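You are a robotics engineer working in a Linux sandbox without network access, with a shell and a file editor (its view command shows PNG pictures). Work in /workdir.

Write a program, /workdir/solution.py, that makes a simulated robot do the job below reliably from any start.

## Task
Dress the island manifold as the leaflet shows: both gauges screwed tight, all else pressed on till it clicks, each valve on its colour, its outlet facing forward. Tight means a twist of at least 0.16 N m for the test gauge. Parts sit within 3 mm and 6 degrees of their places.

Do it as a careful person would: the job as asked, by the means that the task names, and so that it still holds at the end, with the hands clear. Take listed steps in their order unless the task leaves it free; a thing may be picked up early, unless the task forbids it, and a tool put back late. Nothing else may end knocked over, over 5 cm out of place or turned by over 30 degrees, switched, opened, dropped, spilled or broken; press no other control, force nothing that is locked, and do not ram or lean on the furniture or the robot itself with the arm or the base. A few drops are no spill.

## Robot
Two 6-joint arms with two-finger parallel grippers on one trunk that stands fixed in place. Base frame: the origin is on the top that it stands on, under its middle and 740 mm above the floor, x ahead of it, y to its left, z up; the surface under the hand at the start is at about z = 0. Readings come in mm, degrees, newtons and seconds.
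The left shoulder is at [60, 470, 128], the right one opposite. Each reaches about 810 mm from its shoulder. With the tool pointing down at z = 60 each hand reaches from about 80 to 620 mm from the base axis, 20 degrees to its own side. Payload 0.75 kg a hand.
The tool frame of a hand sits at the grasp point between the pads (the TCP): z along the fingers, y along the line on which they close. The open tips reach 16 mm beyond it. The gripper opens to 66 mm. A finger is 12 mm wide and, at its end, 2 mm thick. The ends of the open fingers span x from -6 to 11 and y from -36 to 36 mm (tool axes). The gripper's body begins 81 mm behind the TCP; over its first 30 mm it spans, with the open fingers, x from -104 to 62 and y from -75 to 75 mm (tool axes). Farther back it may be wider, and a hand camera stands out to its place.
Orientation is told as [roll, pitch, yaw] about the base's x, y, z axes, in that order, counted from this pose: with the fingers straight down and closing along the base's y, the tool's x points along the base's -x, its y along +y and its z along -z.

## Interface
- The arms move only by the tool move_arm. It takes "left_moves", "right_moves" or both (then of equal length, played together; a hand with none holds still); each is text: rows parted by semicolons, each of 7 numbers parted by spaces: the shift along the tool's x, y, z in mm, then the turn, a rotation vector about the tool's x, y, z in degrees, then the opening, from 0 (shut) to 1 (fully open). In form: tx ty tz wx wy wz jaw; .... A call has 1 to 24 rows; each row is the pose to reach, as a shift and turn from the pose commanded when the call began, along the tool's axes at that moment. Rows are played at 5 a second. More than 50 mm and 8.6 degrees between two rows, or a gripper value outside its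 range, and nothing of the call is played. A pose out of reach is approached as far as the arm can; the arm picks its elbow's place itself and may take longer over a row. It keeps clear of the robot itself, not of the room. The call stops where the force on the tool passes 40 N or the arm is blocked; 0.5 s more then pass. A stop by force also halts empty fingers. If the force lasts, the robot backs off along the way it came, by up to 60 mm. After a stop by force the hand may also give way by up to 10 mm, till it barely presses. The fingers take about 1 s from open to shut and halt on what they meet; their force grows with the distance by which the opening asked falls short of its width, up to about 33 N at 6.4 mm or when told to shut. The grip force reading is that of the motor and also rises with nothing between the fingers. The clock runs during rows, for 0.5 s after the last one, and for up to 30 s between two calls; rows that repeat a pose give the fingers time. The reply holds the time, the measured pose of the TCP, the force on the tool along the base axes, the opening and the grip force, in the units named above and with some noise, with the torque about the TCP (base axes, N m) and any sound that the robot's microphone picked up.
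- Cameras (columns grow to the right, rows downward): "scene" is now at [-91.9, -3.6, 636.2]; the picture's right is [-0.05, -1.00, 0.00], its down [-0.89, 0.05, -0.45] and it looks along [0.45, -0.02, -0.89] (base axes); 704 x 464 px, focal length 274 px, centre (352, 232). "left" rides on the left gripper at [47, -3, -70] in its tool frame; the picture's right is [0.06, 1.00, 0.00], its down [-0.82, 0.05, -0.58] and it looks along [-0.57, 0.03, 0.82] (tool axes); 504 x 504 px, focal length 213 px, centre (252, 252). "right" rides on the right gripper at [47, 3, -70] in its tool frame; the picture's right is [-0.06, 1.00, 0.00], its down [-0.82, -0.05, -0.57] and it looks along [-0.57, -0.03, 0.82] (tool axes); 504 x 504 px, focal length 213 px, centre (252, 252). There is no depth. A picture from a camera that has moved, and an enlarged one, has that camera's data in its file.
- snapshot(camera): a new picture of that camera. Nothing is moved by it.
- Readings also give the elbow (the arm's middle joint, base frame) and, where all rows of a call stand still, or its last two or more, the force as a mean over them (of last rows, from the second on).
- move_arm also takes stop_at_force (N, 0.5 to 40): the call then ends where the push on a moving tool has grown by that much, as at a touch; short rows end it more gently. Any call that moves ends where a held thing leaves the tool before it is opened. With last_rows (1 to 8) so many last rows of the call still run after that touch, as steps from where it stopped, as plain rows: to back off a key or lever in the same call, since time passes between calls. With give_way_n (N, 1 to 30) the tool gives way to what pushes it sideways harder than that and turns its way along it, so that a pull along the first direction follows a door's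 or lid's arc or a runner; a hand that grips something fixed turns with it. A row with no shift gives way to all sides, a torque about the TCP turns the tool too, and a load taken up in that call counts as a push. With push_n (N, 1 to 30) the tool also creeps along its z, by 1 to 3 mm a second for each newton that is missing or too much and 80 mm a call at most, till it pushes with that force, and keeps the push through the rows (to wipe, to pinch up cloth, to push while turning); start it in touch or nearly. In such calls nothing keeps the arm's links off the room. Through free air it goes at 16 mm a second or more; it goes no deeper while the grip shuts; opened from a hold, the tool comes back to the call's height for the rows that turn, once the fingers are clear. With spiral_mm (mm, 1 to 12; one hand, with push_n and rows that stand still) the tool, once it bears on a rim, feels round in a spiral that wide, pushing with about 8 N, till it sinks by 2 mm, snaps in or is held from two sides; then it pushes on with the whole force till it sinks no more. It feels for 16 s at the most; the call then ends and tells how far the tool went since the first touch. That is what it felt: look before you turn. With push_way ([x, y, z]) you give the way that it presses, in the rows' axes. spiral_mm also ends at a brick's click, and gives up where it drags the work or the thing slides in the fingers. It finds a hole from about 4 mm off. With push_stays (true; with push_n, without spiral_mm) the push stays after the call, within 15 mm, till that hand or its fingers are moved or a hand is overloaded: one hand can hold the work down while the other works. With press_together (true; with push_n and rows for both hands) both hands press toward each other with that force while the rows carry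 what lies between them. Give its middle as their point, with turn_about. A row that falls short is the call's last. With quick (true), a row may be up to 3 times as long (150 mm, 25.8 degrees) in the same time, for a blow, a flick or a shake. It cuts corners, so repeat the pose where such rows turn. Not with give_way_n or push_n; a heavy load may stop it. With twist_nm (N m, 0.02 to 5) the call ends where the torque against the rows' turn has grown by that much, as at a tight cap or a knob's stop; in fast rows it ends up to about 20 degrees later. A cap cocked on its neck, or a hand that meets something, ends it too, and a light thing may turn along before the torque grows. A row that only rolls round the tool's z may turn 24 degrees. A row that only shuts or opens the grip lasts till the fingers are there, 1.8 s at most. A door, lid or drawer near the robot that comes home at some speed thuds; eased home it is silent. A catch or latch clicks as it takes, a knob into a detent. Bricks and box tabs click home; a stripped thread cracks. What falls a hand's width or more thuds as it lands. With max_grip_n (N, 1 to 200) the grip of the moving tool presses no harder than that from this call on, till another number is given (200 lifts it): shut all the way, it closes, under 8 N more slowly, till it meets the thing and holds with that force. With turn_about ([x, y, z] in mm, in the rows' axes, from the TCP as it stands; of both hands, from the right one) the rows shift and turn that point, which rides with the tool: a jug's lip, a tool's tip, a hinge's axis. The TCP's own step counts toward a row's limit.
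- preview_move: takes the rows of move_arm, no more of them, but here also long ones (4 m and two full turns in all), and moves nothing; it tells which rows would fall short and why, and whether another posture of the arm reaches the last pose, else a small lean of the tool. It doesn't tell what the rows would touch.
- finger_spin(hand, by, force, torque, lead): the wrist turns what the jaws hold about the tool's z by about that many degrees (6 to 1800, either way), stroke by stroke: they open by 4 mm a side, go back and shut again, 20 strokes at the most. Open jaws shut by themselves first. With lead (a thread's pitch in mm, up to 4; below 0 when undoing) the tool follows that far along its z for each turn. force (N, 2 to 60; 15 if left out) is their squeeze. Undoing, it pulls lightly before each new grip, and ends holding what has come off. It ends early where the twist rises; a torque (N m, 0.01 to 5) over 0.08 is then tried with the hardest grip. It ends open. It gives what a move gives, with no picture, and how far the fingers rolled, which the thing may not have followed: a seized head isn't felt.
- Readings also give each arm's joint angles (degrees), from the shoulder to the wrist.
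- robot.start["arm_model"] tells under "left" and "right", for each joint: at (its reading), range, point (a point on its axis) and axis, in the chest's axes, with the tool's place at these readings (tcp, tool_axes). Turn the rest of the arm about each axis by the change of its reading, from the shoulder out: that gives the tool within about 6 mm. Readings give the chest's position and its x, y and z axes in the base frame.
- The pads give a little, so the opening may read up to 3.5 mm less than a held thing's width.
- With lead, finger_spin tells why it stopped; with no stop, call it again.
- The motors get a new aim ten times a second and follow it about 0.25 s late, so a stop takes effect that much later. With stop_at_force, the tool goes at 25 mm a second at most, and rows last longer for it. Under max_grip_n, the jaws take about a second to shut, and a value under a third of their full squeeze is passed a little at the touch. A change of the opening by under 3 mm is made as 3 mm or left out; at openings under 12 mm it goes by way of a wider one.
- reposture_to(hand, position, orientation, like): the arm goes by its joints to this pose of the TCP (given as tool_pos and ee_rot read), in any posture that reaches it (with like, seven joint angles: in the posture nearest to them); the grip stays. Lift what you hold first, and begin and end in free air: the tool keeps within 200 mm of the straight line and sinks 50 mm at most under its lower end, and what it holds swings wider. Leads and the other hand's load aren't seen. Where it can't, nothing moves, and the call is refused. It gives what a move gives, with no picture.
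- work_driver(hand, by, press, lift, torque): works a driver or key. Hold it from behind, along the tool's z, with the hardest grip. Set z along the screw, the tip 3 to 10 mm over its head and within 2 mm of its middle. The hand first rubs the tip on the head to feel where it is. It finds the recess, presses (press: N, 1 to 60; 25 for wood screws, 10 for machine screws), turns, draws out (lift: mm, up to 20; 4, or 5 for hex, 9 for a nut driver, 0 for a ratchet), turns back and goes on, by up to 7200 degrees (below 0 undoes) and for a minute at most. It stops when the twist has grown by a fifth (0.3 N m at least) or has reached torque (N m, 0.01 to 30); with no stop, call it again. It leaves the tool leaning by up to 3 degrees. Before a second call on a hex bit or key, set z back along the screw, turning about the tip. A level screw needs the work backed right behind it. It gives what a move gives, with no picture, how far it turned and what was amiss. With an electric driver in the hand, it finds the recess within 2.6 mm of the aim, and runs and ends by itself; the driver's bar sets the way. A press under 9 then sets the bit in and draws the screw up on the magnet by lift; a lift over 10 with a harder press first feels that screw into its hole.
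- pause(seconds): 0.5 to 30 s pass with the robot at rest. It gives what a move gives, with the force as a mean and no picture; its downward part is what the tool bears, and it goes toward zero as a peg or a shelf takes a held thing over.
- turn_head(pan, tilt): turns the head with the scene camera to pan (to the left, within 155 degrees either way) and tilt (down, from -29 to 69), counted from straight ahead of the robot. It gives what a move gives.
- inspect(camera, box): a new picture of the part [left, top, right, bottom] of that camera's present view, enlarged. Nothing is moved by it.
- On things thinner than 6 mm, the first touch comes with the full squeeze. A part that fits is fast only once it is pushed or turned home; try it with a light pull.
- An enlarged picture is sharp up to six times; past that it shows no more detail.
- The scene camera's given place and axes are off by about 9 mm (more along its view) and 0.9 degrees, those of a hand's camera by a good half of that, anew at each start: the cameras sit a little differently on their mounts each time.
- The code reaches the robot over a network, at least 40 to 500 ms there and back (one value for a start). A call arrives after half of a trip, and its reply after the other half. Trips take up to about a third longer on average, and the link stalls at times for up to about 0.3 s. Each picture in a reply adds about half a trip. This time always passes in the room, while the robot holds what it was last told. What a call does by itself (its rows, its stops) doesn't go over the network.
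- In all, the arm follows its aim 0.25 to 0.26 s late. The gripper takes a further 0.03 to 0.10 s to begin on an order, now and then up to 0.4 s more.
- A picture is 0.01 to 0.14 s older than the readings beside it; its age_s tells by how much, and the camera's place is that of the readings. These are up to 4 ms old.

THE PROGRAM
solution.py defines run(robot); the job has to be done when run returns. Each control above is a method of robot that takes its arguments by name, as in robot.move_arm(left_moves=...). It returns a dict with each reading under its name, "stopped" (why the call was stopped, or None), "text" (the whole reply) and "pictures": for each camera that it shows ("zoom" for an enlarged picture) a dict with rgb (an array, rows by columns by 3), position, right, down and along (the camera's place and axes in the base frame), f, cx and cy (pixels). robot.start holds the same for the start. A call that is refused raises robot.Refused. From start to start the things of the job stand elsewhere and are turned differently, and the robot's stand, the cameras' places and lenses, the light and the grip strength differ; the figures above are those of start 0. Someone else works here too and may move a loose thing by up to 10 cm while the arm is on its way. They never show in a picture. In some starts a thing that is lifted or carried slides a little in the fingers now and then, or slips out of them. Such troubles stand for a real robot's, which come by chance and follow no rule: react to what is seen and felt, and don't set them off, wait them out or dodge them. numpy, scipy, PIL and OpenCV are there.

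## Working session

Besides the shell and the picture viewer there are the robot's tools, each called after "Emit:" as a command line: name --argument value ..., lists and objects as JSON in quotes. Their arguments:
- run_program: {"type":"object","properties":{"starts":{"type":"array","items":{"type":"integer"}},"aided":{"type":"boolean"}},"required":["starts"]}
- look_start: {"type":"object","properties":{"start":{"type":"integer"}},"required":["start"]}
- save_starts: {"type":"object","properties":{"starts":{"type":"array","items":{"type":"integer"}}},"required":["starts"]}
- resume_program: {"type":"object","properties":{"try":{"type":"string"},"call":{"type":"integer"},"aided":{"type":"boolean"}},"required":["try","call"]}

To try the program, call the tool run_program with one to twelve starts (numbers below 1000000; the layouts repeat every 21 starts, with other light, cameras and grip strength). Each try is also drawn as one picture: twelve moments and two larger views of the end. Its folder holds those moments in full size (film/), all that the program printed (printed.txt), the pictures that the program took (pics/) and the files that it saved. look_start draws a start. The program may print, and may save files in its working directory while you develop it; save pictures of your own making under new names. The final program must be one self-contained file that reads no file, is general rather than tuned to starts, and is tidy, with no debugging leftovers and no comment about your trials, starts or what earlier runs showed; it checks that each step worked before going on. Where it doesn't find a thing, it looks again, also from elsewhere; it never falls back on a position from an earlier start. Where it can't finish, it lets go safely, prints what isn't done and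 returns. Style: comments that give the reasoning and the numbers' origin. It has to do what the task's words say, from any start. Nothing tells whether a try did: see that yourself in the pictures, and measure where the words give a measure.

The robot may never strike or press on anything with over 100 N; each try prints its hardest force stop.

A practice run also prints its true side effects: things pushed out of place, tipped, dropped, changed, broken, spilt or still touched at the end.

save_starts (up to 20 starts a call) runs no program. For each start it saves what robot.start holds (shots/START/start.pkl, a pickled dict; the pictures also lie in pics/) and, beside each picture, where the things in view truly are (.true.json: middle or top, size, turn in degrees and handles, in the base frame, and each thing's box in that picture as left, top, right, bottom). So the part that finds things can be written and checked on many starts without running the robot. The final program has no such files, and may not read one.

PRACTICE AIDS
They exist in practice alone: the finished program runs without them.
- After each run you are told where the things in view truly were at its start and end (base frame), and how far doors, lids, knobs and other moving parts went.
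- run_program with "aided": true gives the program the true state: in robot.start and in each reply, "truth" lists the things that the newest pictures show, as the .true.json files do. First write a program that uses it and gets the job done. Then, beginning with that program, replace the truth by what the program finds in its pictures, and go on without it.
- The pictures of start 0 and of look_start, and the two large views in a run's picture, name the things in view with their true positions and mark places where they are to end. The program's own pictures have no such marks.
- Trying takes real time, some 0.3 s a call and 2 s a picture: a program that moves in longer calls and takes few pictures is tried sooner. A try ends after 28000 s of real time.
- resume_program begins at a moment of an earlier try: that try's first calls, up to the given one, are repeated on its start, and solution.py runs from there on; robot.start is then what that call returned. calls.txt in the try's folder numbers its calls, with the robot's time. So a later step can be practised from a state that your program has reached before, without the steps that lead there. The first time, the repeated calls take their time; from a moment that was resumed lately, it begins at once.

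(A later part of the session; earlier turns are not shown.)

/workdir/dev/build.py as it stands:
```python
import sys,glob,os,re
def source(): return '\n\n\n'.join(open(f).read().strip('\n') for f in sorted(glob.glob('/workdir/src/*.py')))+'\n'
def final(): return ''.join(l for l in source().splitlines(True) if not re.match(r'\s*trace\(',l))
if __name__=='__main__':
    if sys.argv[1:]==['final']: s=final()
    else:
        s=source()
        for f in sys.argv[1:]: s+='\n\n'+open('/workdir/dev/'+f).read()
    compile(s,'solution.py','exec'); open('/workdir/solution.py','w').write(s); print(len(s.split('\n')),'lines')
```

```bash
cd /workdir; ls; cp -r src src_v10 2>/dev/null; cd dev; export OMP_NUM_THREADS=1 OPENBLAS_NUM_THREADS=1; python3 build.py final; python3 lint.py 130; wc ../solution.py; md5sum ../solution.py ../final_v3.py
```

```text
dev
final_v1.py
final_v2.py
final_v3.py
pics
runs
shots
solution.py
src
src_v1
src_v2
src_v3
src_v4
src_v5
src_v6
src_v7
src_v8
src_v9
start0
2652 lines
undefined []
Counter({110: 134, 120: 124, 130: 9})
  2651  18040 140969 ../solution.py
b2279cb6e0458f95fb7785c83f5b450c  ../solution.py
0d7f78abcb5f1cbb4a3f3ef64641a0fb  ../final_v3.py
```

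```bash
cd /workdir; diff final_v3.py solution.py
```

```text
1741c1741
< # Beside its own turret a hand stops short of a part's middle and takes it with the very tips: by how much, and the cost of it.
---
> # Beside its turret or the mast a hand stops short of a part's middle and takes it with the very tips: by how much, and the cost.
1742a1743,1744
> OUTLET_PICK = 25                    # the cost of taking a valve by its outlet's hexagon: for where its body is hard to get at
> LAST_RESORT = 130                   # the cost of a pick without any margin; rather than that, a neighbour is moved away
1769c1771
<     """The ways to hold a kind of part: the fingers close across its axis, at any tilt and any spin round it."""
---
>     """The ways to hold a kind of part: the fingers close across its axis or its outlet's, at any tilt and any spin round it."""
1773,1774c1775,1778
<         rank, self.tilt, self.spin = grid(range(len(kind.holds)), range(-165, 181, 15), self.spins).T
<         height = np.take(kind.holds, rank.astype(int))
---
>         places = [(shift(z=height), 2 * kind.radius_between(height - 6, height + 6)) for height in kind.holds]
>         places += [(OUTLET @ shift(z=(start + end) / 2), 2 * radius) for start, end, radius in kind.outlet[-1:]]
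>         rank, self.tilt, self.spin = grid(range(len(places)), range(-165, 181, 15), self.spins).T
>         place, self.width = (np.array(column)[rank.astype(int)] for column in zip(*places))
1776,1778c1780,1782
<         self.holds = shift(z=height) @ rot_z(self.spin) @ rot_y(180 + self.tilt) @ inv(pad)
<         self.width = np.array([2 * kind.radius_between(h - 6, h + 6) for h in height])
<         self.back, free = stand_off(kind, self.holds), np.ones(len(height), bool)
---
>         self.holds = place @ rot_z(self.spin) @ rot_y(180 + self.tilt) @ inv(pad)
>         on_outlet, on_flats = rank == len(kind.holds), self.spin % 60 == 30
>         self.back, free = stand_off(kind, self.holds), on_flats | ~on_outlet
1782c1786
<         self.cost = np.where(free, 2 * rank, np.inf)
---
>         self.cost = np.where(free, np.where(on_outlet, OUTLET_PICK, 2 * rank), np.inf)
1784c1788
<         self.on_hexagon = bool(kind.outlet) & (height > 40)
---
>         self.on_hexagon = bool(kind.outlet) & (place[:, 2, 3] > 40)
1787c1791
<                      & (self.spin % np.where(self.on_hexagon, 60, 15) == np.where(self.on_hexagon, 30, 0)))
---
>                      & np.where(self.on_hexagon, on_flats, self.spin % 15 == 0))
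1896,1899c1900,1905
<         ways = [(TAKE_PLAY, 0, 0, 0), *((*tight, side, 0) for tight in TIGHT_PLAYS for side in (-1, 1))]
<         outward = (pose @ self.part.kind.middle - arm.shoulder)[:3, 3] * (1, 1, 0)
<         ways += [(LEAVE_PLAY, extra, 0, short) for short, extra in SHORT_PICKS if norm(outward) < 160]
<         for play, extra, side, short in ways:
---
>         ways = [(TAKE_PLAY, 0, 0, 0 * X), *((*tight, side, 0 * X) for tight in TIGHT_PLAYS for side in (-1, 1))]
>         for post, near in ((arm.shoulder, 160), (SAME, 105)):       # 45 mm more than the robot keeps off turret and mast
>             outward = (pose @ self.part.kind.middle - post)[:3, 3] * (1, 1, 0)
>             ways += [(LEAVE_PLAY, extra, 0, short * unit(outward)) for short, extra in SHORT_PICKS if norm(outward) < near]
>         for strict, (play, extra, side, short) in itertools.product((True, False), ways):
>             extra += 0 if strict else LAST_RESORT
1902c1908
<             x, _, z = short * (unit(outward) @ (pose @ grasps.holds)[:, :3, :3]).T
---
>             x, _, z = (short @ (pose @ grasps.holds)[:, :3, :3]).T
1908c1914
<                     + rate(self.world, arm, pose @ holds, gap, grasps.back, solids, wanted=wanted))
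---
>                     + rate(self.world, arm, pose @ holds, gap, grasps.back, solids, strict, wanted))
2092c2098,2099
<     grip = inv(arm.tool) @ pose
---
>     grip, pad = inv(arm.tool) @ pose, (pick.hold @ PAD)[:3, 3]
>     axis = min(part.kind.solids, key=lambda piece: piece.distance(pad)).pose
2094c2101
<     part.grip = shift(y=-carry(grip, Z * (pick.hold @ PAD)[2, 3])[1]) @ grip
---
>     part.grip = shift(y=-carry(grip @ axis, Z * carry(inv(axis), pad)[2])[1]) @ grip
2491c2498
<     blocker = planner.blocker() if pick.cost > 130 and depth < 2 else None
---
>     blocker = planner.blocker() if pick.cost > LAST_RESORT and depth < 2 else None
```

Emit:
run_program --starts '[152,153,154,155,156,157,158,159,160,161,162,163]'

```text
start 152: the program ran to its end; ended at 1811 s after 949 calls; force stops 0; side effects: none; picture: runs/055_start152/film.png
truly, at the start (base frame, mm): red banded valve middle [326.0, 421.0, 12.0], turned 144.0 degrees; red handwheel middle [330.0, -271.0, 10.0], turned 33.0 degrees; yellow banded valve middle [176.0, 241.0, 12.0], turned 86.0 degrees; red handwheel middle [203.0, -133.0, 10.0], turned -136.0 degrees; blue banded valve middle [193.0, 464.0, 12.0], turned -71.0 degrees; blue handwheel middle [263.0, -266.0, 10.0], turned -101.0 degrees; green banded valve middle [80.0, 259.0, 12.0], turned -41.0 degrees; blue handwheel middle [432.0, -425.0, 10.0], turned 85.0 degrees; white banded valve middle [100.0, 85.0, 12.0], turned -106.0 degrees; blue handwheel middle [448.0, -212.0, 10.0], turned -108.0 degrees; test gauge middle [189.0, 51.0, 25.0], turned 93.0 degrees; water hammer arrester middle [522.0, 356.0, 13.0], turned -105.0 degrees; red supply pipe middle [408.0, 292.0, 61.0], turned -101.0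 degrees; test gauge middle [246.0, -448.0, 25.0], turned 158.0 degrees; water hammer arrester middle [97.0, -335.0, 13.0], turned -24.0 degrees; blue supply pipe middle [397.0, 237.0, 61.0], turned -101.0 degrees
truly, at the end (base frame, mm): red banded valve middle [355.0, -25.0, 98.0], turned -90.0 degrees; red handwheel middle [362.0, -25.0, 128.0], turned -43.0 degrees; yellow banded valve middle [355.0, -85.0, 98.0], turned -90.0 degrees; red handwheel middle [362.0, -85.0, 128.0], turned -50.0 degrees; blue banded valve middle [271.0, -25.0, 98.0], turned -90.0 degrees; blue handwheel middle [278.0, -85.0, 128.0], turned 4.0 degrees; green banded valve middle [271.0, -85.0, 98.0], turned -90.0 degrees; blue handwheel middle [278.0, -25.0, 128.0], turned -127.0 degrees; white banded valve middle [271.0, -145.0, 98.0], turned -90.0 degrees; blue handwheel middle [278.0, -145.0, 128.0], turned 34.0 degrees; test gauge middle [362.0, 100.0, 91.0], turned -26.0 degrees; water hammer arrester middle [362.0, 35.0, 113.0], turned 124.0 degrees; red supply pipe middle [362.0, 160.0, 121.0], turned -64.0 degrees; test gauge middle [278.0, 100.0, 91.0], turned -89.0 degrees; water hammer arrester middle [278.0, 35.0, 113.0], turned 120.0 degrees; blue supply pipe middle [278.0, 160.0, 121.0], turned 118.0 degrees
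The manifold is dressed.

start 153: the program ran to its end; ended at 1880 s after 1034 calls; force stops 0; side effects: none; picture: runs/055_start153/film.png
truly, at the start (base frame, mm): red banded valve middle [194.0, 249.0, 12.0], turned 63.0 degrees; red handwheel middle [147.0, -316.0, 10.0], turned -160.0 degrees; yellow banded valve middle [220.0, 119.0, 32.0], turned 47.0 degrees; red handwheel middle [255.0, -397.0, 10.0], turned 9.0 degrees; blue banded valve middle [435.0, 122.0, 12.0], turned 116.0 degrees; blue handwheel middle [196.0, -178.0, 10.0], turned -27.0 degrees; green banded valve middle [535.0, 263.0, 12.0], turned -172.0 degrees; blue handwheel middle [183.0, -404.0, 10.0], turned 77.0 degrees; white banded valve middle [199.0, 359.0, 12.0], turned 169.0 degrees; blue handwheel middle [139.0, -104.0, 10.0], turned -135.0 degrees; test gauge middle [438.0, -45.0, 25.0], turned 162.0 degrees; water hammer arrester middle [297.0, 250.0, 13.0], turned -30.0 degrees; red supply pipe middle [422.0, 355.0, 61.0], turned -69.0 degrees; test gauge middle [471.0, -284.0, 25.0], turned -164.0 degrees; water hammer arrester middle [296.0, -267.0, 13.0], turned 52.0 degrees; blue supply pipe middle [442.0, 303.0, 61.0], turned -69.0 degrees
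truly, at the end (base frame, mm): red banded valve middle [355.0, -25.0, 98.0], turned -90.0 degrees; red handwheel middle [362.0, -85.0, 128.0], turned -20.0 degrees; yellow banded valve middle [355.0, -85.0, 98.0], turned -90.0 degrees; red handwheel middle [362.0, -25.0, 128.0], turned -172.0 degrees; blue banded valve middle [271.0, -25.0, 98.0], turned -90.0 degrees; blue handwheel middle [279.0, -85.0, 128.0], turned 114.0 degrees; green banded valve middle [271.0, -85.0, 98.0], turned -88.0 degrees; blue handwheel middle [279.0, -144.0, 128.0], turned -13.0 degrees; white banded valve middle [271.0, -145.0, 98.0], turned -90.0 degrees; blue handwheel middle [278.0, -25.0, 128.0], turned -99.0 degrees; test gauge middle [362.0, 100.0, 91.0], turned 0.0 degrees; water hammer arrester middle [278.0, 35.0, 113.0], turned -73.0 degrees; red supply pipe middle [362.0, 160.0, 121.0], turned -77.0 degrees; test gauge middle [278.0, 100.0, 91.0], turned -106.0 degrees; water hammer arrester middle [362.0, 35.0, 113.0], turned 135.0 degrees; blue supply pipe middle [278.0, 160.0, 121.0], turned -61.0 degrees
The manifold is dressed.

start 154: the program ran to its end; ended at 1536 s after 904 calls; force stops 0; side effects: none; picture: runs/055_start154/film.png
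truly, at the start (base frame, mm): red banded valve middle [275.0, 244.0, 12.0], turned 60.0 degrees; red handwheel middle [407.0, -471.0, 10.0], turned 29.0 degrees; yellow banded valve middle [145.0, 67.0, 12.0], turned -95.0 degrees; red handwheel middle [487.0, -206.0, 10.0], turned -112.0 degrees; blue banded valve middle [38.0, 249.0, 12.0], turned -27.0 degrees; blue handwheel middle [308.0, -441.0, 10.0], turned 148.0 degrees; green banded valve middle [223.0, 505.0, 12.0], turned -110.0 degrees; blue handwheel middle [428.0, -186.0, 10.0], turned -9.0 degrees; white banded valve middle [558.0, 369.0, 12.0], turned 81.0 degrees; blue handwheel middle [390.0, -363.0, 10.0], turned -119.0 degrees; test gauge middle [78.0, -96.0, 25.0], turned 32.0 degrees; water hammer arrester middle [400.0, 153.0, 13.0], turned 132.0 degrees; red supply pipe middle [384.0, 306.0, 61.0], turned -70.0 degrees; test gauge middle [395.0, -90.0, 25.0], turned 62.0 degrees; water hammer arrester middle [334.0, -291.0, 13.0], turned -88.0 degrees; blue supply pipe middle [403.0, 253.0, 61.0], turned -70.0 degrees
truly, at the end (base frame, mm): red banded valve middle [305.0, -25.0, 98.0], turned -90.0 degrees; red handwheel middle [312.0, -25.0, 128.0], turned 164.0 degrees; yellow banded valve middle [305.0, -85.0, 98.0], turned -90.0 degrees; red handwheel middle [312.0, -85.0, 128.0], turned -176.0 degrees; blue banded valve middle [221.0, -25.0, 98.0], turned -90.0 degrees; blue handwheel middle [228.0, -85.0, 128.0], turned -77.0 degrees; green banded valve middle [221.0, -85.0, 98.0], turned -89.0 degrees; blue handwheel middle [228.0, -145.0, 128.0], turned 74.0 degrees; white banded valve middle [221.0, -145.0, 98.0], turned -88.0 degrees; blue handwheel middle [228.0, -25.0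, 128.0], turned 7.0 degrees; test gauge middle [312.0, 100.0, 91.0], turned -14.0 degrees; water hammer arrester middle [228.0, 35.0, 113.0], turned -121.0 degrees; red supply pipe middle [312.0, 160.0, 121.0], turned -114.0 degrees; test gauge middle [228.0, 100.0, 91.0], turned -55.0 degrees; water hammer arrester middle [312.0, 35.0, 113.0], turned -74.0 degrees; blue supply pipe middle [228.0, 160.0, 121.0], turned 163.0 degrees
The manifold is dressed.

start 155: the program ran to its end; ended at 1835 s after 916 calls; force stops 0; side effects: none; picture: runs/055_start155/film.png
truly, at the start (base frame, mm): red banded valve middle [311.0, 238.0, 12.0], turned -123.0 degrees; red handwheel middle [115.0, -155.0, 10.0], turned 24.0 degrees; yellow banded valve middle [177.0, 200.0, 12.0], turned -149.0 degrees; red handwheel middle [443.0, -30.0, 10.0], turned -1.0 degrees; blue banded valve middle [238.0, 410.0, 12.0], turned 124.0 degrees; blue handwheel middle [461.0, -420.0, 10.0], turned 34.0 degrees; green banded valve middle [492.0, 431.0, 12.0], turned 77.0 degrees; blue handwheel middle [205.0, -514.0, 10.0], turned 90.0 degrees; white banded valve middle [454.0, 112.0, 12.0], turned -156.0 degrees; blue handwheel middle [276.0, -276.0, 10.0], turned 132.0 degrees; test gauge middle [355.0, -328.0, 25.0], turned -89.0 degrees; water hammer arrester middle [446.0, 217.0, 13.0], turned 69.0 degrees; red supply pipe middle [355.0, 375.0, 61.0], turned -117.0 degrees; test gauge middle [128.0, -236.0, 25.0], turned 178.0 degrees; water hammer arrester middle [448.0, -193.0, 13.0], turned -68.0 degrees; blue supply pipe middle [329.0, 325.0, 61.0], turned -117.0 degrees
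truly, at the end (base frame, mm): red banded valve middle [355.0, -25.0, 98.0], turned -90.0 degrees; red handwheel middle [362.0, -25.0, 128.0], turned -111.0 degrees; yellow banded valve middle [355.0, -85.0, 98.0], turned -90.0 degrees; red handwheel middle [362.0, -85.0, 128.0], turned -14.0 degrees; blue banded valve middle [271.0, -25.0, 98.0], turned -89.0 degrees; blue handwheel middle [278.0, -25.0, 128.0], turned 161.0 degrees; green banded valve middle [271.0, -85.0, 98.0], turned -91.0 degrees; blue handwheel middle [278.0, -145.0, 128.0], turned 91.0 degrees; white banded valve middle [271.0, -145.0, 98.0], turned -91.0 degrees; blue handwheel middle [278.0, -85.0, 128.0], turned -116.0 degrees; test gauge middle [278.0, 100.0, 91.0], turned 22.0 degrees; water hammer arrester middle [362.0, 35.0, 113.0], turned 168.0 degrees; red supply pipe middle [362.0, 160.0, 121.0], turned 92.0 degrees; test gauge middle [362.0, 100.0, 91.0], turned 49.0 degrees; water hammer arrester middle [278.0, 35.0, 113.0], turned -75.0 degrees; blue supply pipe middle [278.0, 160.0, 121.0], turned -80.0 degrees
The manifold is dressed.

start 156: the program ran to its end; ended at 1845 s after 995 calls; force stops 0; side effects: none; picture: runs/055_start156/film.png
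truly, at the start (base frame, mm): red banded valve middle [370.0, 243.0, 12.0], turned 175.0 degrees; red handwheel middle [238.0, -362.0, 10.0], turned -110.0 degrees; yellow banded valve middle [297.0, 459.0, 12.0], turned -66.0 degrees; red handwheel middle [435.0, -193.0, 10.0], turned -143.0 degrees; blue banded valve middle [265.0, 375.0, 12.0], turned 62.0 degrees; blue handwheel middle [115.0, -229.0, 10.0], turned -39.0 degrees; green banded valve middle [120.0, 170.0, 12.0], turned -154.0 degrees; blue handwheel middle [346.0, -449.0, 10.0], turned -8.0 degrees; white banded valve middle [442.0, 81.0, 12.0], turned 108.0 degrees; blue handwheel middle [125.0, -40.0, 10.0], turned -159.0 degrees; test gauge middle [532.0, -375.0, 25.0], turned -91.0 degrees; water hammer arrester middle [164.0, 310.0, 13.0], turned 98.0 degrees; red supply pipe middle [405.0, 391.0, 61.0], turned -54.0 degrees; test gauge middle [301.0, -260.0, 25.0], turned 158.0 degrees; water hammer arrester middle [459.0, -288.0, 13.0], turned 168.0 degrees; blue supply pipe middle [438.0, 346.0, 61.0], turned -54.0 degrees
truly, at the end (base frame, mm): red banded valve middle [355.0, -25.0, 98.0], turned -89.0 degrees; red handwheel middle [362.0, -25.0, 128.0], turned 56.0 degrees; yellow banded valve middle [355.0, -85.0, 98.0], turned -90.0 degrees; red handwheel middle [362.0, -85.0, 128.0], turned 3.0 degrees; blue banded valve middle [271.0, -25.0, 98.0], turned -91.0 degrees; blue handwheel middle [278.0, -85.0, 128.0], turned 37.0 degrees; green banded valve middle [271.0, -85.0, 98.0], turned -90.0 degrees; blue handwheel middle [278.0, -25.0, 128.0], turned 127.0 degrees; white banded valve middle [271.0, -145.0, 98.0], turned -90.0 degrees; blue handwheel middle [278.0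, -145.0, 128.0], turned 22.0 degrees; test gauge middle [278.0, 100.0, 91.0], turned -66.0 degrees; water hammer arrester middle [278.0, 35.0, 113.0], turned -178.0 degrees; red supply pipe middle [362.0, 160.0, 121.0], turned -113.0 degrees; test gauge middle [362.0, 100.0, 91.0], turned -14.0 degrees; water hammer arrester middle [362.0, 35.0, 113.0], turned -63.0 degrees; blue supply pipe middle [278.0, 160.0, 121.0], turned 163.0 degrees
back gauge: the right arm was stopped: stopped in row 5 (right hand): the held thing left the tool; the commanded pose is now the measured one
back gauge: the left hand doesn't see the gauge in the other
front green valve: the left arm was stopped: stopped in row 5 (left hand): the held thing left the tool; the commanded pose is now the measured one
The manifold is dressed.

start 157: the program ran to its end; ended at 1764 s after 901 calls; force stops 0; side effects: none; picture: runs/055_start157/film.png
truly, at the start (base frame, mm): red banded valve middle [500.0, 213.0, 12.0], turned 66.0 degrees; red handwheel middle [82.0, -211.0, 10.0], turned -90.0 degrees; yellow banded valve middle [129.0, 234.0, 12.0], turned -164.0 degrees; red handwheel middle [199.0, -261.0, 10.0], turned -28.0 degrees; blue banded valve middle [247.0, 446.0, 12.0], turned 176.0 degrees; blue handwheel middle [9.0, -112.0, 10.0], turned 106.0 degrees; green banded valve middle [144.0, 23.0, 12.0], turned 106.0 degrees; blue handwheel middle [366.0, -330.0, 10.0], turned 154.0 degrees; white banded valve middle [324.0, 350.0, 12.0], turned -158.0 degrees; blue handwheel middle [142.0, -193.0, 10.0], turned 152.0 degrees; test gauge middle [284.0, -421.0, 25.0], turned 0.0 degrees; water hammer arrester middle [258.0, 180.0, 13.0], turned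 173.0 degrees; red supply pipe middle [385.0, 266.0, 61.0], turned -121.0 degrees; test gauge middle [292.0, -275.0, 25.0], turned -149.0 degrees; water hammer arrester middle [249.0, -554.0, 13.0], turned -29.0 degrees; blue supply pipe middle [357.0, 217.0, 61.0], turned -121.0 degrees
truly, at the end (base frame, mm): red banded valve middle [305.0, -75.0, 98.0], turned -90.0 degrees; red handwheel middle [312.0, -75.0, 128.0], turned 59.0 degrees; yellow banded valve middle [305.0, -135.0, 98.0], turned -90.0 degrees; red handwheel middle [312.0, -135.0, 128.0], turned 23.0 degrees; blue banded valve middle [221.0, -75.0, 98.0], turned -90.0 degrees; blue handwheel middle [228.0, -195.0, 128.0], turned -170.0 degrees; green banded valve middle [221.0, -135.0, 98.0], turned -90.0 degrees; blue handwheel middle [228.0, -75.0, 128.0], turned -65.0 degrees; white banded valve middle [221.0, -195.0, 98.0], turned -89.0 degrees; blue handwheel middle [228.0, -135.0, 128.0], turned -52.0 degrees; test gauge middle [228.0, 50.0, 91.0], turned 39.0 degrees; water hammer arrester middle [228.0, -15.0, 113.0], turned 179.0 degrees; red supply pipe middle [312.0, 110.0, 121.0], turned 84.0 degrees; test gauge middle [312.0, 50.0, 91.0], turned 77.0 degrees; water hammer arrester middle [312.0, -15.0, 113.0], turned -80.0 degrees; blue supply pipe middle [228.0, 110.0, 121.0], turned 96.0 degrees
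back yellow valve: the left arm was stopped: stopped in row 5 (left hand): the held thing left the tool; the commanded pose is now the measured one
back yellow valve: the left arm was stopped: stopped in row 1 (left hand): the held thing left the tool; the commanded pose is now the measured one
The manifold is dressed.

start 158: the program ran to its end; ended at 1689 s after 968 calls; force stops 0; side effects: none; picture: runs/055_start158/film.png
truly, at the start (base frame, mm): red banded valve middle [283.0, 582.0, 12.0], turned 131.0 degrees; red handwheel middle [371.0, -273.0, 10.0], turned 80.0 degrees; yellow banded valve middle [419.0, 346.0, 12.0], turned 55.0 degrees; red handwheel middle [150.0, 74.0, 10.0], turned 136.0 degrees; blue banded valve middle [86.0, 167.0, 12.0], turned -37.0 degrees; blue handwheel middle [408.0, -199.0, 10.0], turned 58.0 degrees; green banded valve middle [424.0, 427.0, 12.0], turned 86.0 degrees; blue handwheel middle [526.0, -216.0, 10.0], turned 43.0 degrees; white banded valve middle [453.0, 177.0, 12.0], turned 24.0 degrees; blue handwheel middle [222.0, -176.0, 10.0], turned -31.0 degrees; test gauge middle [385.0, -457.0, 25.0], turned 178.0 degrees; water hammer arrester middle [435.0, 220.0, 47.0], turned 34.0 degrees; red supply pipe middle [306.0, 401.0, 61.0], turned -69.0 degrees; test gauge middle [84.0, -98.0, 25.0], turned 125.0 degrees; water hammer arrester middle [278.0, -355.0, 13.0], turned -159.0 degrees; blue supply pipe middle [326.0, 349.0, 61.0], turned -69.0 degrees
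truly, at the end (base frame, mm): red banded valve middle [355.0, 25.0, 98.0], turned -90.0 degrees; red handwheel middle [362.0, -35.0, 128.0], turned 12.0 degrees; yellow banded valve middle [355.0, -35.0, 98.0], turned -90.0 degrees; red handwheel middle [362.0, 25.0, 128.0], turned 55.0 degrees; blue banded valve middle [271.0, 25.0, 98.0], turned -91.0 degrees; blue handwheel middle [278.0, 25.0, 128.0], turned 2.0 degrees; green banded valve middle [271.0, -35.0, 98.0], turned -90.0 degrees; blue handwheel middle [278.0, -35.0, 128.0], turned 73.0 degrees; white banded valve middle [271.0, -95.0, 98.0], turned -91.0 degrees; blue handwheel middle [278.0, -95.0, 128.0], turned -165.0 degrees; test gauge middle [278.0, 150.0, 91.0], turned -65.0 degrees; water hammer arrester middle [362.0, 85.0, 113.0], turned 85.0 degrees; red supply pipe middle [362.0, 210.0, 121.0], turned 133.0 degrees; test gauge middle [362.0, 150.0, 91.0], turned 30.0 degrees; water hammer arrester middle [278.0, 85.0, 113.0], turned -153.0 degrees; blue supply pipe middle [278.0, 210.0, 121.0], turned -151.0 degrees
The manifold is dressed.

start 159: the program ran to its end; ended at 2290 s after 1102 calls; force stops 1, the hardest at 40 N; side effects: none; picture: runs/055_start159/film.png
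truly, at the start (base frame, mm): red banded valve middle [502.0, 466.0, 12.0], turned -91.0 degrees; red handwheel middle [452.0, -115.0, 10.0], turned -44.0 degrees; yellow banded valve middle [434.0, -36.0, 12.0], turned 120.0 degrees; red handwheel middle [208.0, 137.0, 10.0], turned -3.0 degrees; blue banded valve middle [255.0, 432.0, 12.0], turned 164.0 degrees; blue handwheel middle [224.0, -332.0, 10.0], turned -110.0 degrees; green banded valve middle [513.0, 335.0, 12.0], turned -33.0 degrees; blue handwheel middle [118.0, -328.0, 10.0], turned 53.0 degrees; white banded valve middle [259.0, 281.0, 12.0], turned -154.0 degrees; blue handwheel middle [403.0, -331.0, 10.0], turned -108.0 degrees; test gauge middle [528.0, -345.0, 25.0], turned 158.0 degrees; water hammer arrester middle [52.0, 225.0, 13.0], turned 71.0 degrees; red supply pipe middle [385.0, 394.0, 61.0], turned -82.0 degrees; test gauge middle [397.0, -219.0, 25.0], turned 108.0 degrees; water hammer arrester middle [312.0, -251.0, 13.0], turned 63.0 degrees; blue supply pipe middle [392.0, 338.0, 61.0], turned -82.0 degrees
truly, at the end (base frame, mm): red banded valve middle [355.0, -25.0, 98.0], turned -90.0 degrees; red handwheel middle [362.0, -85.0, 128.0], turned 118.0 degrees; yellow banded valve middle [355.0, -85.0, 98.0], turned -90.0 degrees; red handwheel middle [362.0, -24.0, 128.0], turned -94.0 degrees; blue banded valve middle [271.0, -25.0, 98.0], turned -90.0 degrees; blue handwheel middle [278.0, -85.0, 128.0], turned -6.0 degrees; green banded valve middle [271.0, -85.0, 98.0], turned -92.0 degrees; blue handwheel middle [278.0, -144.0, 128.0], turned 137.0 degrees; white banded valve middle [271.0, -144.0, 98.0], turned -92.0 degrees; blue handwheel middle [278.0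, -25.0, 128.0], turned 12.0 degrees; test gauge middle [278.0, 100.0, 91.0], turned 20.0 degrees; water hammer arrester middle [278.0, 35.0, 113.0], turned -87.0 degrees; red supply pipe middle [362.0, 160.0, 121.0], turned -127.0 degrees; test gauge middle [362.0, 100.0, 91.0], turned -11.0 degrees; water hammer arrester middle [362.0, 35.0, 113.0], turned 179.0 degrees; blue supply pipe middle [278.0, 160.0, 121.0], turned 106.0 degrees
front blue valve: the right hand doesn't see the blue valve in the other
The manifold is dressed.

start 160: the program ran to its end; ended at 1537 s after 933 calls; force stops 0; side effects: none; picture: runs/055_start160/film.png
truly, at the start (base frame, mm): red banded valve middle [590.0, 307.0, 12.0], turned -117.0 degrees; red handwheel middle [78.0, -186.0, 10.0], turned 164.0 degrees; yellow banded valve middle [439.0, 154.0, 12.0], turned 106.0 degrees; red handwheel middle [441.0, -92.0, 10.0], turned -69.0 degrees; blue banded valve middle [153.0, 268.0, 12.0], turned -4.0 degrees; blue handwheel middle [234.0, -339.0, 10.0], turned -178.0 degrees; green banded valve middle [136.0, 91.0, 12.0], turned 111.0 degrees; blue handwheel middle [280.0, -434.0, 10.0], turned 3.0 degrees; white banded valve middle [227.0, 535.0, 12.0], turned -21.0 degrees; blue handwheel middle [172.0, -17.0, 10.0], turned -169.0 degrees; test gauge middle [150.0, -169.0, 25.0], turned -16.0 degrees; water hammer arrester middle [498.0, 304.0, 13.0], turned 57.0 degrees; red supply pipe middle [365.0, 296.0, 61.0], turned -112.0 degrees; test gauge middle [296.0, -233.0, 25.0], turned 20.0 degrees; water hammer arrester middle [516.0, -270.0, 13.0], turned -112.0 degrees; blue supply pipe middle [344.0, 245.0, 61.0], turned -112.0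 degrees
truly, at the end (base frame, mm): red banded valve middle [355.0, -25.0, 98.0], turned -90.0 degrees; red handwheel middle [362.0, -25.0, 128.0], turned 30.0 degrees; yellow banded valve middle [355.0, -85.0, 98.0], turned -89.0 degrees; red handwheel middle [362.0, -85.0, 128.0], turned 52.0 degrees; blue banded valve middle [271.0, -25.0, 98.0], turned -89.0 degrees; blue handwheel middle [278.0, -144.0, 128.0], turned -72.0 degrees; green banded valve middle [271.0, -85.0, 98.0], turned -91.0 degrees; blue handwheel middle [278.0, -25.0, 128.0], turned 145.0 degrees; white banded valve middle [271.0, -145.0, 98.0], turned -88.0 degrees; blue handwheel middle [278.0, -85.0, 128.0], turned 19.0 degrees; test gauge middle [362.0, 100.0, 91.0], turned -127.0 degrees; water hammer arrester middle [278.0, 35.0, 113.0], turned -178.0 degrees; red supply pipe middle [362.0, 160.0, 121.0], turned 85.0 degrees; test gauge middle [278.0, 100.0, 91.0], turned 43.0 degrees; water hammer arrester middle [362.0, 35.0, 113.0], turned -84.0 degrees; blue supply pipe middle [278.0, 160.0, 121.0], turned -65.0 degrees
The manifold is dressed.

start 161: the program ran to its end; ended at 2125 s after 1028 calls; force stops 0; side effects: none; picture: runs/055_start161/film.png
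truly, at the start (base frame, mm): red banded valve middle [331.0, 583.0, 12.0], turned 135.0 degrees; red handwheel middle [125.0, -60.0, 10.0], turned -53.0 degrees; yellow banded valve middle [460.0, 498.0, 12.0], turned -38.0 degrees; red handwheel middle [332.0, -206.0, 10.0], turned -89.0 degrees; blue banded valve middle [235.0, 307.0, 12.0], turned 164.0 degrees; blue handwheel middle [483.0, -463.0, 10.0], turned 46.0 degrees; green banded valve middle [105.0, 215.0, 12.0], turned 100.0 degrees; blue handwheel middle [130.0, -127.0, 10.0], turned 7.0 degrees; white banded valve middle [412.0, 410.0, 12.0], turned 35.0 degrees; blue handwheel middle [164.0, 58.0, 10.0], turned 89.0 degrees; test gauge middle [393.0, -351.0, 25.0], turned -138.0 degrees; water hammer arrester middle [210.0, 526.0, 13.0], turned -164.0 degrees; red supply pipe middle [294.0, 453.0, 61.0], turned -71.0 degrees; test gauge middle [407.0, -260.0, 25.0], turned -53.0 degrees; water hammer arrester middle [281.0, -369.0, 13.0], turned -165.0 degrees; blue supply pipe middle [312.0, 400.0, 61.0], turned -71.0 degrees
truly, at the end (base frame, mm): red banded valve middle [355.0, 25.0, 98.0], turned -91.0 degrees; red handwheel middle [362.0, 25.0, 128.0], turned 21.0 degrees; yellow banded valve middle [355.0, -35.0, 98.0], turned -91.0 degrees; red handwheel middle [362.0, -35.0, 128.0], turned 180.0 degrees; blue banded valve middle [271.0, 25.0, 98.0], turned -91.0 degrees; blue handwheel middle [278.0, -35.0, 128.0], turned -52.0 degrees; green banded valve middle [271.0, -35.0, 98.0], turned -92.0 degrees; blue handwheel middle [278.0, -95.0, 128.0], turned 81.0 degrees; white banded valve middle [271.0, -95.0, 98.0], turned -91.0 degrees; blue handwheel middle [278.0, 25.0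, 128.0], turned 142.0 degrees; test gauge middle [278.0, 150.0, 91.0], turned 122.0 degrees; water hammer arrester middle [278.0, 85.0, 113.0], turned -78.0 degrees; red supply pipe middle [362.0, 210.0, 121.0], turned 79.0 degrees; test gauge middle [362.0, 150.0, 91.0], turned 10.0 degrees; water hammer arrester middle [362.0, 85.0, 113.0], turned 76.0 degrees; blue supply pipe middle [278.0, 210.0, 121.0], turned -152.0 degrees
The manifold is dressed.

start 162: the program ran to its end; ended at 1647 s after 961 calls; force stops 0; side effects: none; picture: runs/055_start162/film.png
truly, at the start (base frame, mm): red banded valve middle [384.0, 462.0, 12.0], turned 133.0 degrees; red handwheel middle [551.0, -348.0, 10.0], turned -178.0 degrees; yellow banded valve middle [201.0, 131.0, 12.0], turned 20.0 degrees; red handwheel middle [168.0, 41.0, 10.0], turned -49.0 degrees; blue banded valve middle [497.0, 335.0, 12.0], turned 88.0 degrees; blue handwheel middle [388.0, -327.0, 10.0], turned 28.0 degrees; green banded valve middle [119.0, 317.0, 12.0], turned 132.0 degrees; blue handwheel middle [288.0, -306.0, 10.0], turned 175.0 degrees; white banded valve middle [308.0, 385.0, 12.0], turned -15.0 degrees; blue handwheel middle [207.0, -214.0, 10.0], turned -119.0 degrees; test gauge middle [424.0, -236.0, 25.0], turned 79.0 degrees; water hammer arrester middle [288.0, 265.0, 13.0], turned 140.0 degrees; red supply pipe middle [394.0, 315.0, 61.0], turned -90.0 degrees; test gauge middle [256.0, -479.0, 25.0], turned 4.0 degrees; water hammer arrester middle [146.0, -336.0, 13.0], turned -23.0 degrees; blue supply pipe middle [394.0, 259.0, 61.0], turned -90.0 degrees
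truly, at the end (base frame, mm): red banded valve middle [355.0, -25.0, 98.0], turned -89.0 degrees; red handwheel middle [362.0, -25.0, 128.0], turned -177.0 degrees; yellow banded valve middle [355.0, -85.0, 98.0], turned -90.0 degrees; red handwheel middle [362.0, -85.0, 128.0], turned 125.0 degrees; blue banded valve middle [271.0, -25.0, 98.0], turned -90.0 degrees; blue handwheel middle [278.0, -25.0, 128.0], turned 134.0 degrees; green banded valve middle [271.0, -85.0, 98.0], turned -90.0 degrees; blue handwheel middle [278.0, -85.0, 128.0], turned -64.0 degrees; white banded valve middle [270.0, -146.0, 98.0], turned -89.0 degrees; blue handwheel middle [277.0, -147.0, 128.0], turned 16.0 degrees; test gauge middle [362.0, 100.0, 91.0], turned -55.0 degrees; water hammer arrester middle [278.0, 35.0, 113.0], turned -154.0 degrees; red supply pipe middle [362.0, 160.0, 121.0], turned -96.0 degrees; test gauge middle [278.0, 100.0, 91.0], turned 144.0 degrees; water hammer arrester middle [362.0, 35.0, 113.0], turned -72.0 degrees; blue supply pipe middle [278.0, 160.0, 121.0], turned 165.0 degrees
The manifold is dressed.

start 163: the program ran to its end; ended at 1786 s after 1075 calls; force stops 0; side effects: none; picture: runs/055_start163/film.png
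truly, at the start (base frame, mm): red banded valve middle [324.0, 262.0, 12.0], turned -91.0 degrees; red handwheel middle [564.0, -499.0, 10.0], turned 98.0 degrees; yellow banded valve middle [211.0, 397.0, 12.0], turned -5.0 degrees; red handwheel middle [156.0, 35.0, 10.0], turned 68.0 degrees; blue banded valve middle [297.0, 190.0, 12.0], turned 24.0 degrees; blue handwheel middle [171.0, -137.0, 10.0], turned -137.0 degrees; green banded valve middle [393.0, 383.0, 12.0], turned 71.0 degrees; blue handwheel middle [233.0, -428.0, 10.0], turned -55.0 degrees; white banded valve middle [32.0, 85.0, 12.0], turned 69.0 degrees; blue handwheel middle [438.0, -196.0, 10.0], turned 9.0 degrees; test gauge middle [412.0, -291.0, 25.0], turned -161.0 degrees; water hammer arrester middle [220.0, 291.0, 13.0], turned 98.0 degrees; red supply pipe middle [434.0, 315.0, 61.0], turned -85.0 degrees; test gauge middle [195.0, -508.0, 25.0], turned 85.0 degrees; water hammer arrester middle [474.0, -384.0, 13.0], turned 50.0 degrees; blue supply pipe middle [439.0, 259.0, 61.0], turned -85.0 degrees
truly, at the end (base frame, mm): red banded valve middle [355.0, -75.0, 98.0], turned -89.0 degrees; red handwheel middle [362.0, -75.0, 128.0], turned -55.0 degrees; yellow banded valve middle [355.0, -135.0, 98.0], turned -90.0 degrees; red handwheel middle [362.0, -135.0, 128.0], turned -107.0 degrees; blue banded valve middle [271.0, -75.0, 98.0], turned -89.0 degrees; blue handwheel middle [278.0, -75.0, 128.0], turned -76.0 degrees; green banded valve middle [271.0, -135.0, 98.0], turned -90.0 degrees; blue handwheel middle [278.0, -135.0, 128.0], turned 73.0 degrees; white banded valve middle [271.0, -195.0, 98.0], turned -89.0 degrees; blue handwheel middle [278.0, -195.0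, 128.0], turned -179.0 degrees; test gauge middle [362.0, 50.0, 91.0], turned 65.0 degrees; water hammer arrester middle [362.0, -15.0, 113.0], turned 178.0 degrees; red supply pipe middle [362.0, 110.0, 121.0], turned -108.0 degrees; test gauge middle [278.0, 50.0, 91.0], turned -144.0 degrees; water hammer arrester middle [278.0, -15.0, 113.0], turned 87.0 degrees; blue supply pipe middle [278.0, 110.0, 121.0], turned 95.0 degrees
front gauge: the right arm was stopped: stopped in row 5 (right hand): the held thing left the tool; the commanded pose is now the measured one
back cap: the cap has slid in the fingers
back cap: the right arm was stopped: stopped in row 5 (right hand): the held thing left the tool; the commanded pose is now the measured one
The manifold is dressed.
```

```bash
cd /workdir; export OMP_NUM_THREADS=1 OPENBLAS_NUM_THREADS=1; md5sum solution.py; cp solution.py final_v4.py; cat dev/capsheet.py; python3 dev/capsheet.py 055; ls runs/055_start152 runs/055_start152/film
```

```text
b2279cb6e0458f95fb7785c83f5b450c  solution.py
import sys,glob,json,re,os
import numpy as np
from PIL import Image, ImageDraw
run=sys.argv[1]
tiles=[]
for d in sorted(glob.glob(f'/workdir/runs/{run}_start*')):
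    fs=sorted(glob.glob(d+'/pics/*_zoom.png'),key=lambda f:int(os.path.basename(f).split('_')[0]))
    # the final review: 7 seats (gauges, pipes, cap, arresters) + 5 wheels; cap is the 5th of these 12
    f=fs[-8]
    im=Image.open(f).convert('RGB'); im.thumbnail((400,400))
    ImageDraw.Draw(im).text((4,4),d.split('_')[-1]+' '+os.path.basename(f),fill=(255,255,0))
    tiles.append(im)
W=max(t.size[0] for t in tiles);H=max(t.size[1] for t in tiles)
S=Image.new('RGB',(4*W,((len(tiles)+3)//4)*H))
for i,t in enumerate(tiles): S.paste(t,((i%4)*W,(i//4)*H))
S.save('/tmp/caps.png'); print(S.size)
(1600, 792)
runs/055_start152:
calls.txt
film
film.png
pics
printed.txt
solution.py

runs/055_start152/film:
00_0s.png
01_45s.png
02_115s.png
03_187s.png
04_293s.png
05_456s.png
06_628s.png
07_818s.png
08_1009s.png
09_1243s.png
10_1530s.png
11_1811s.png
```

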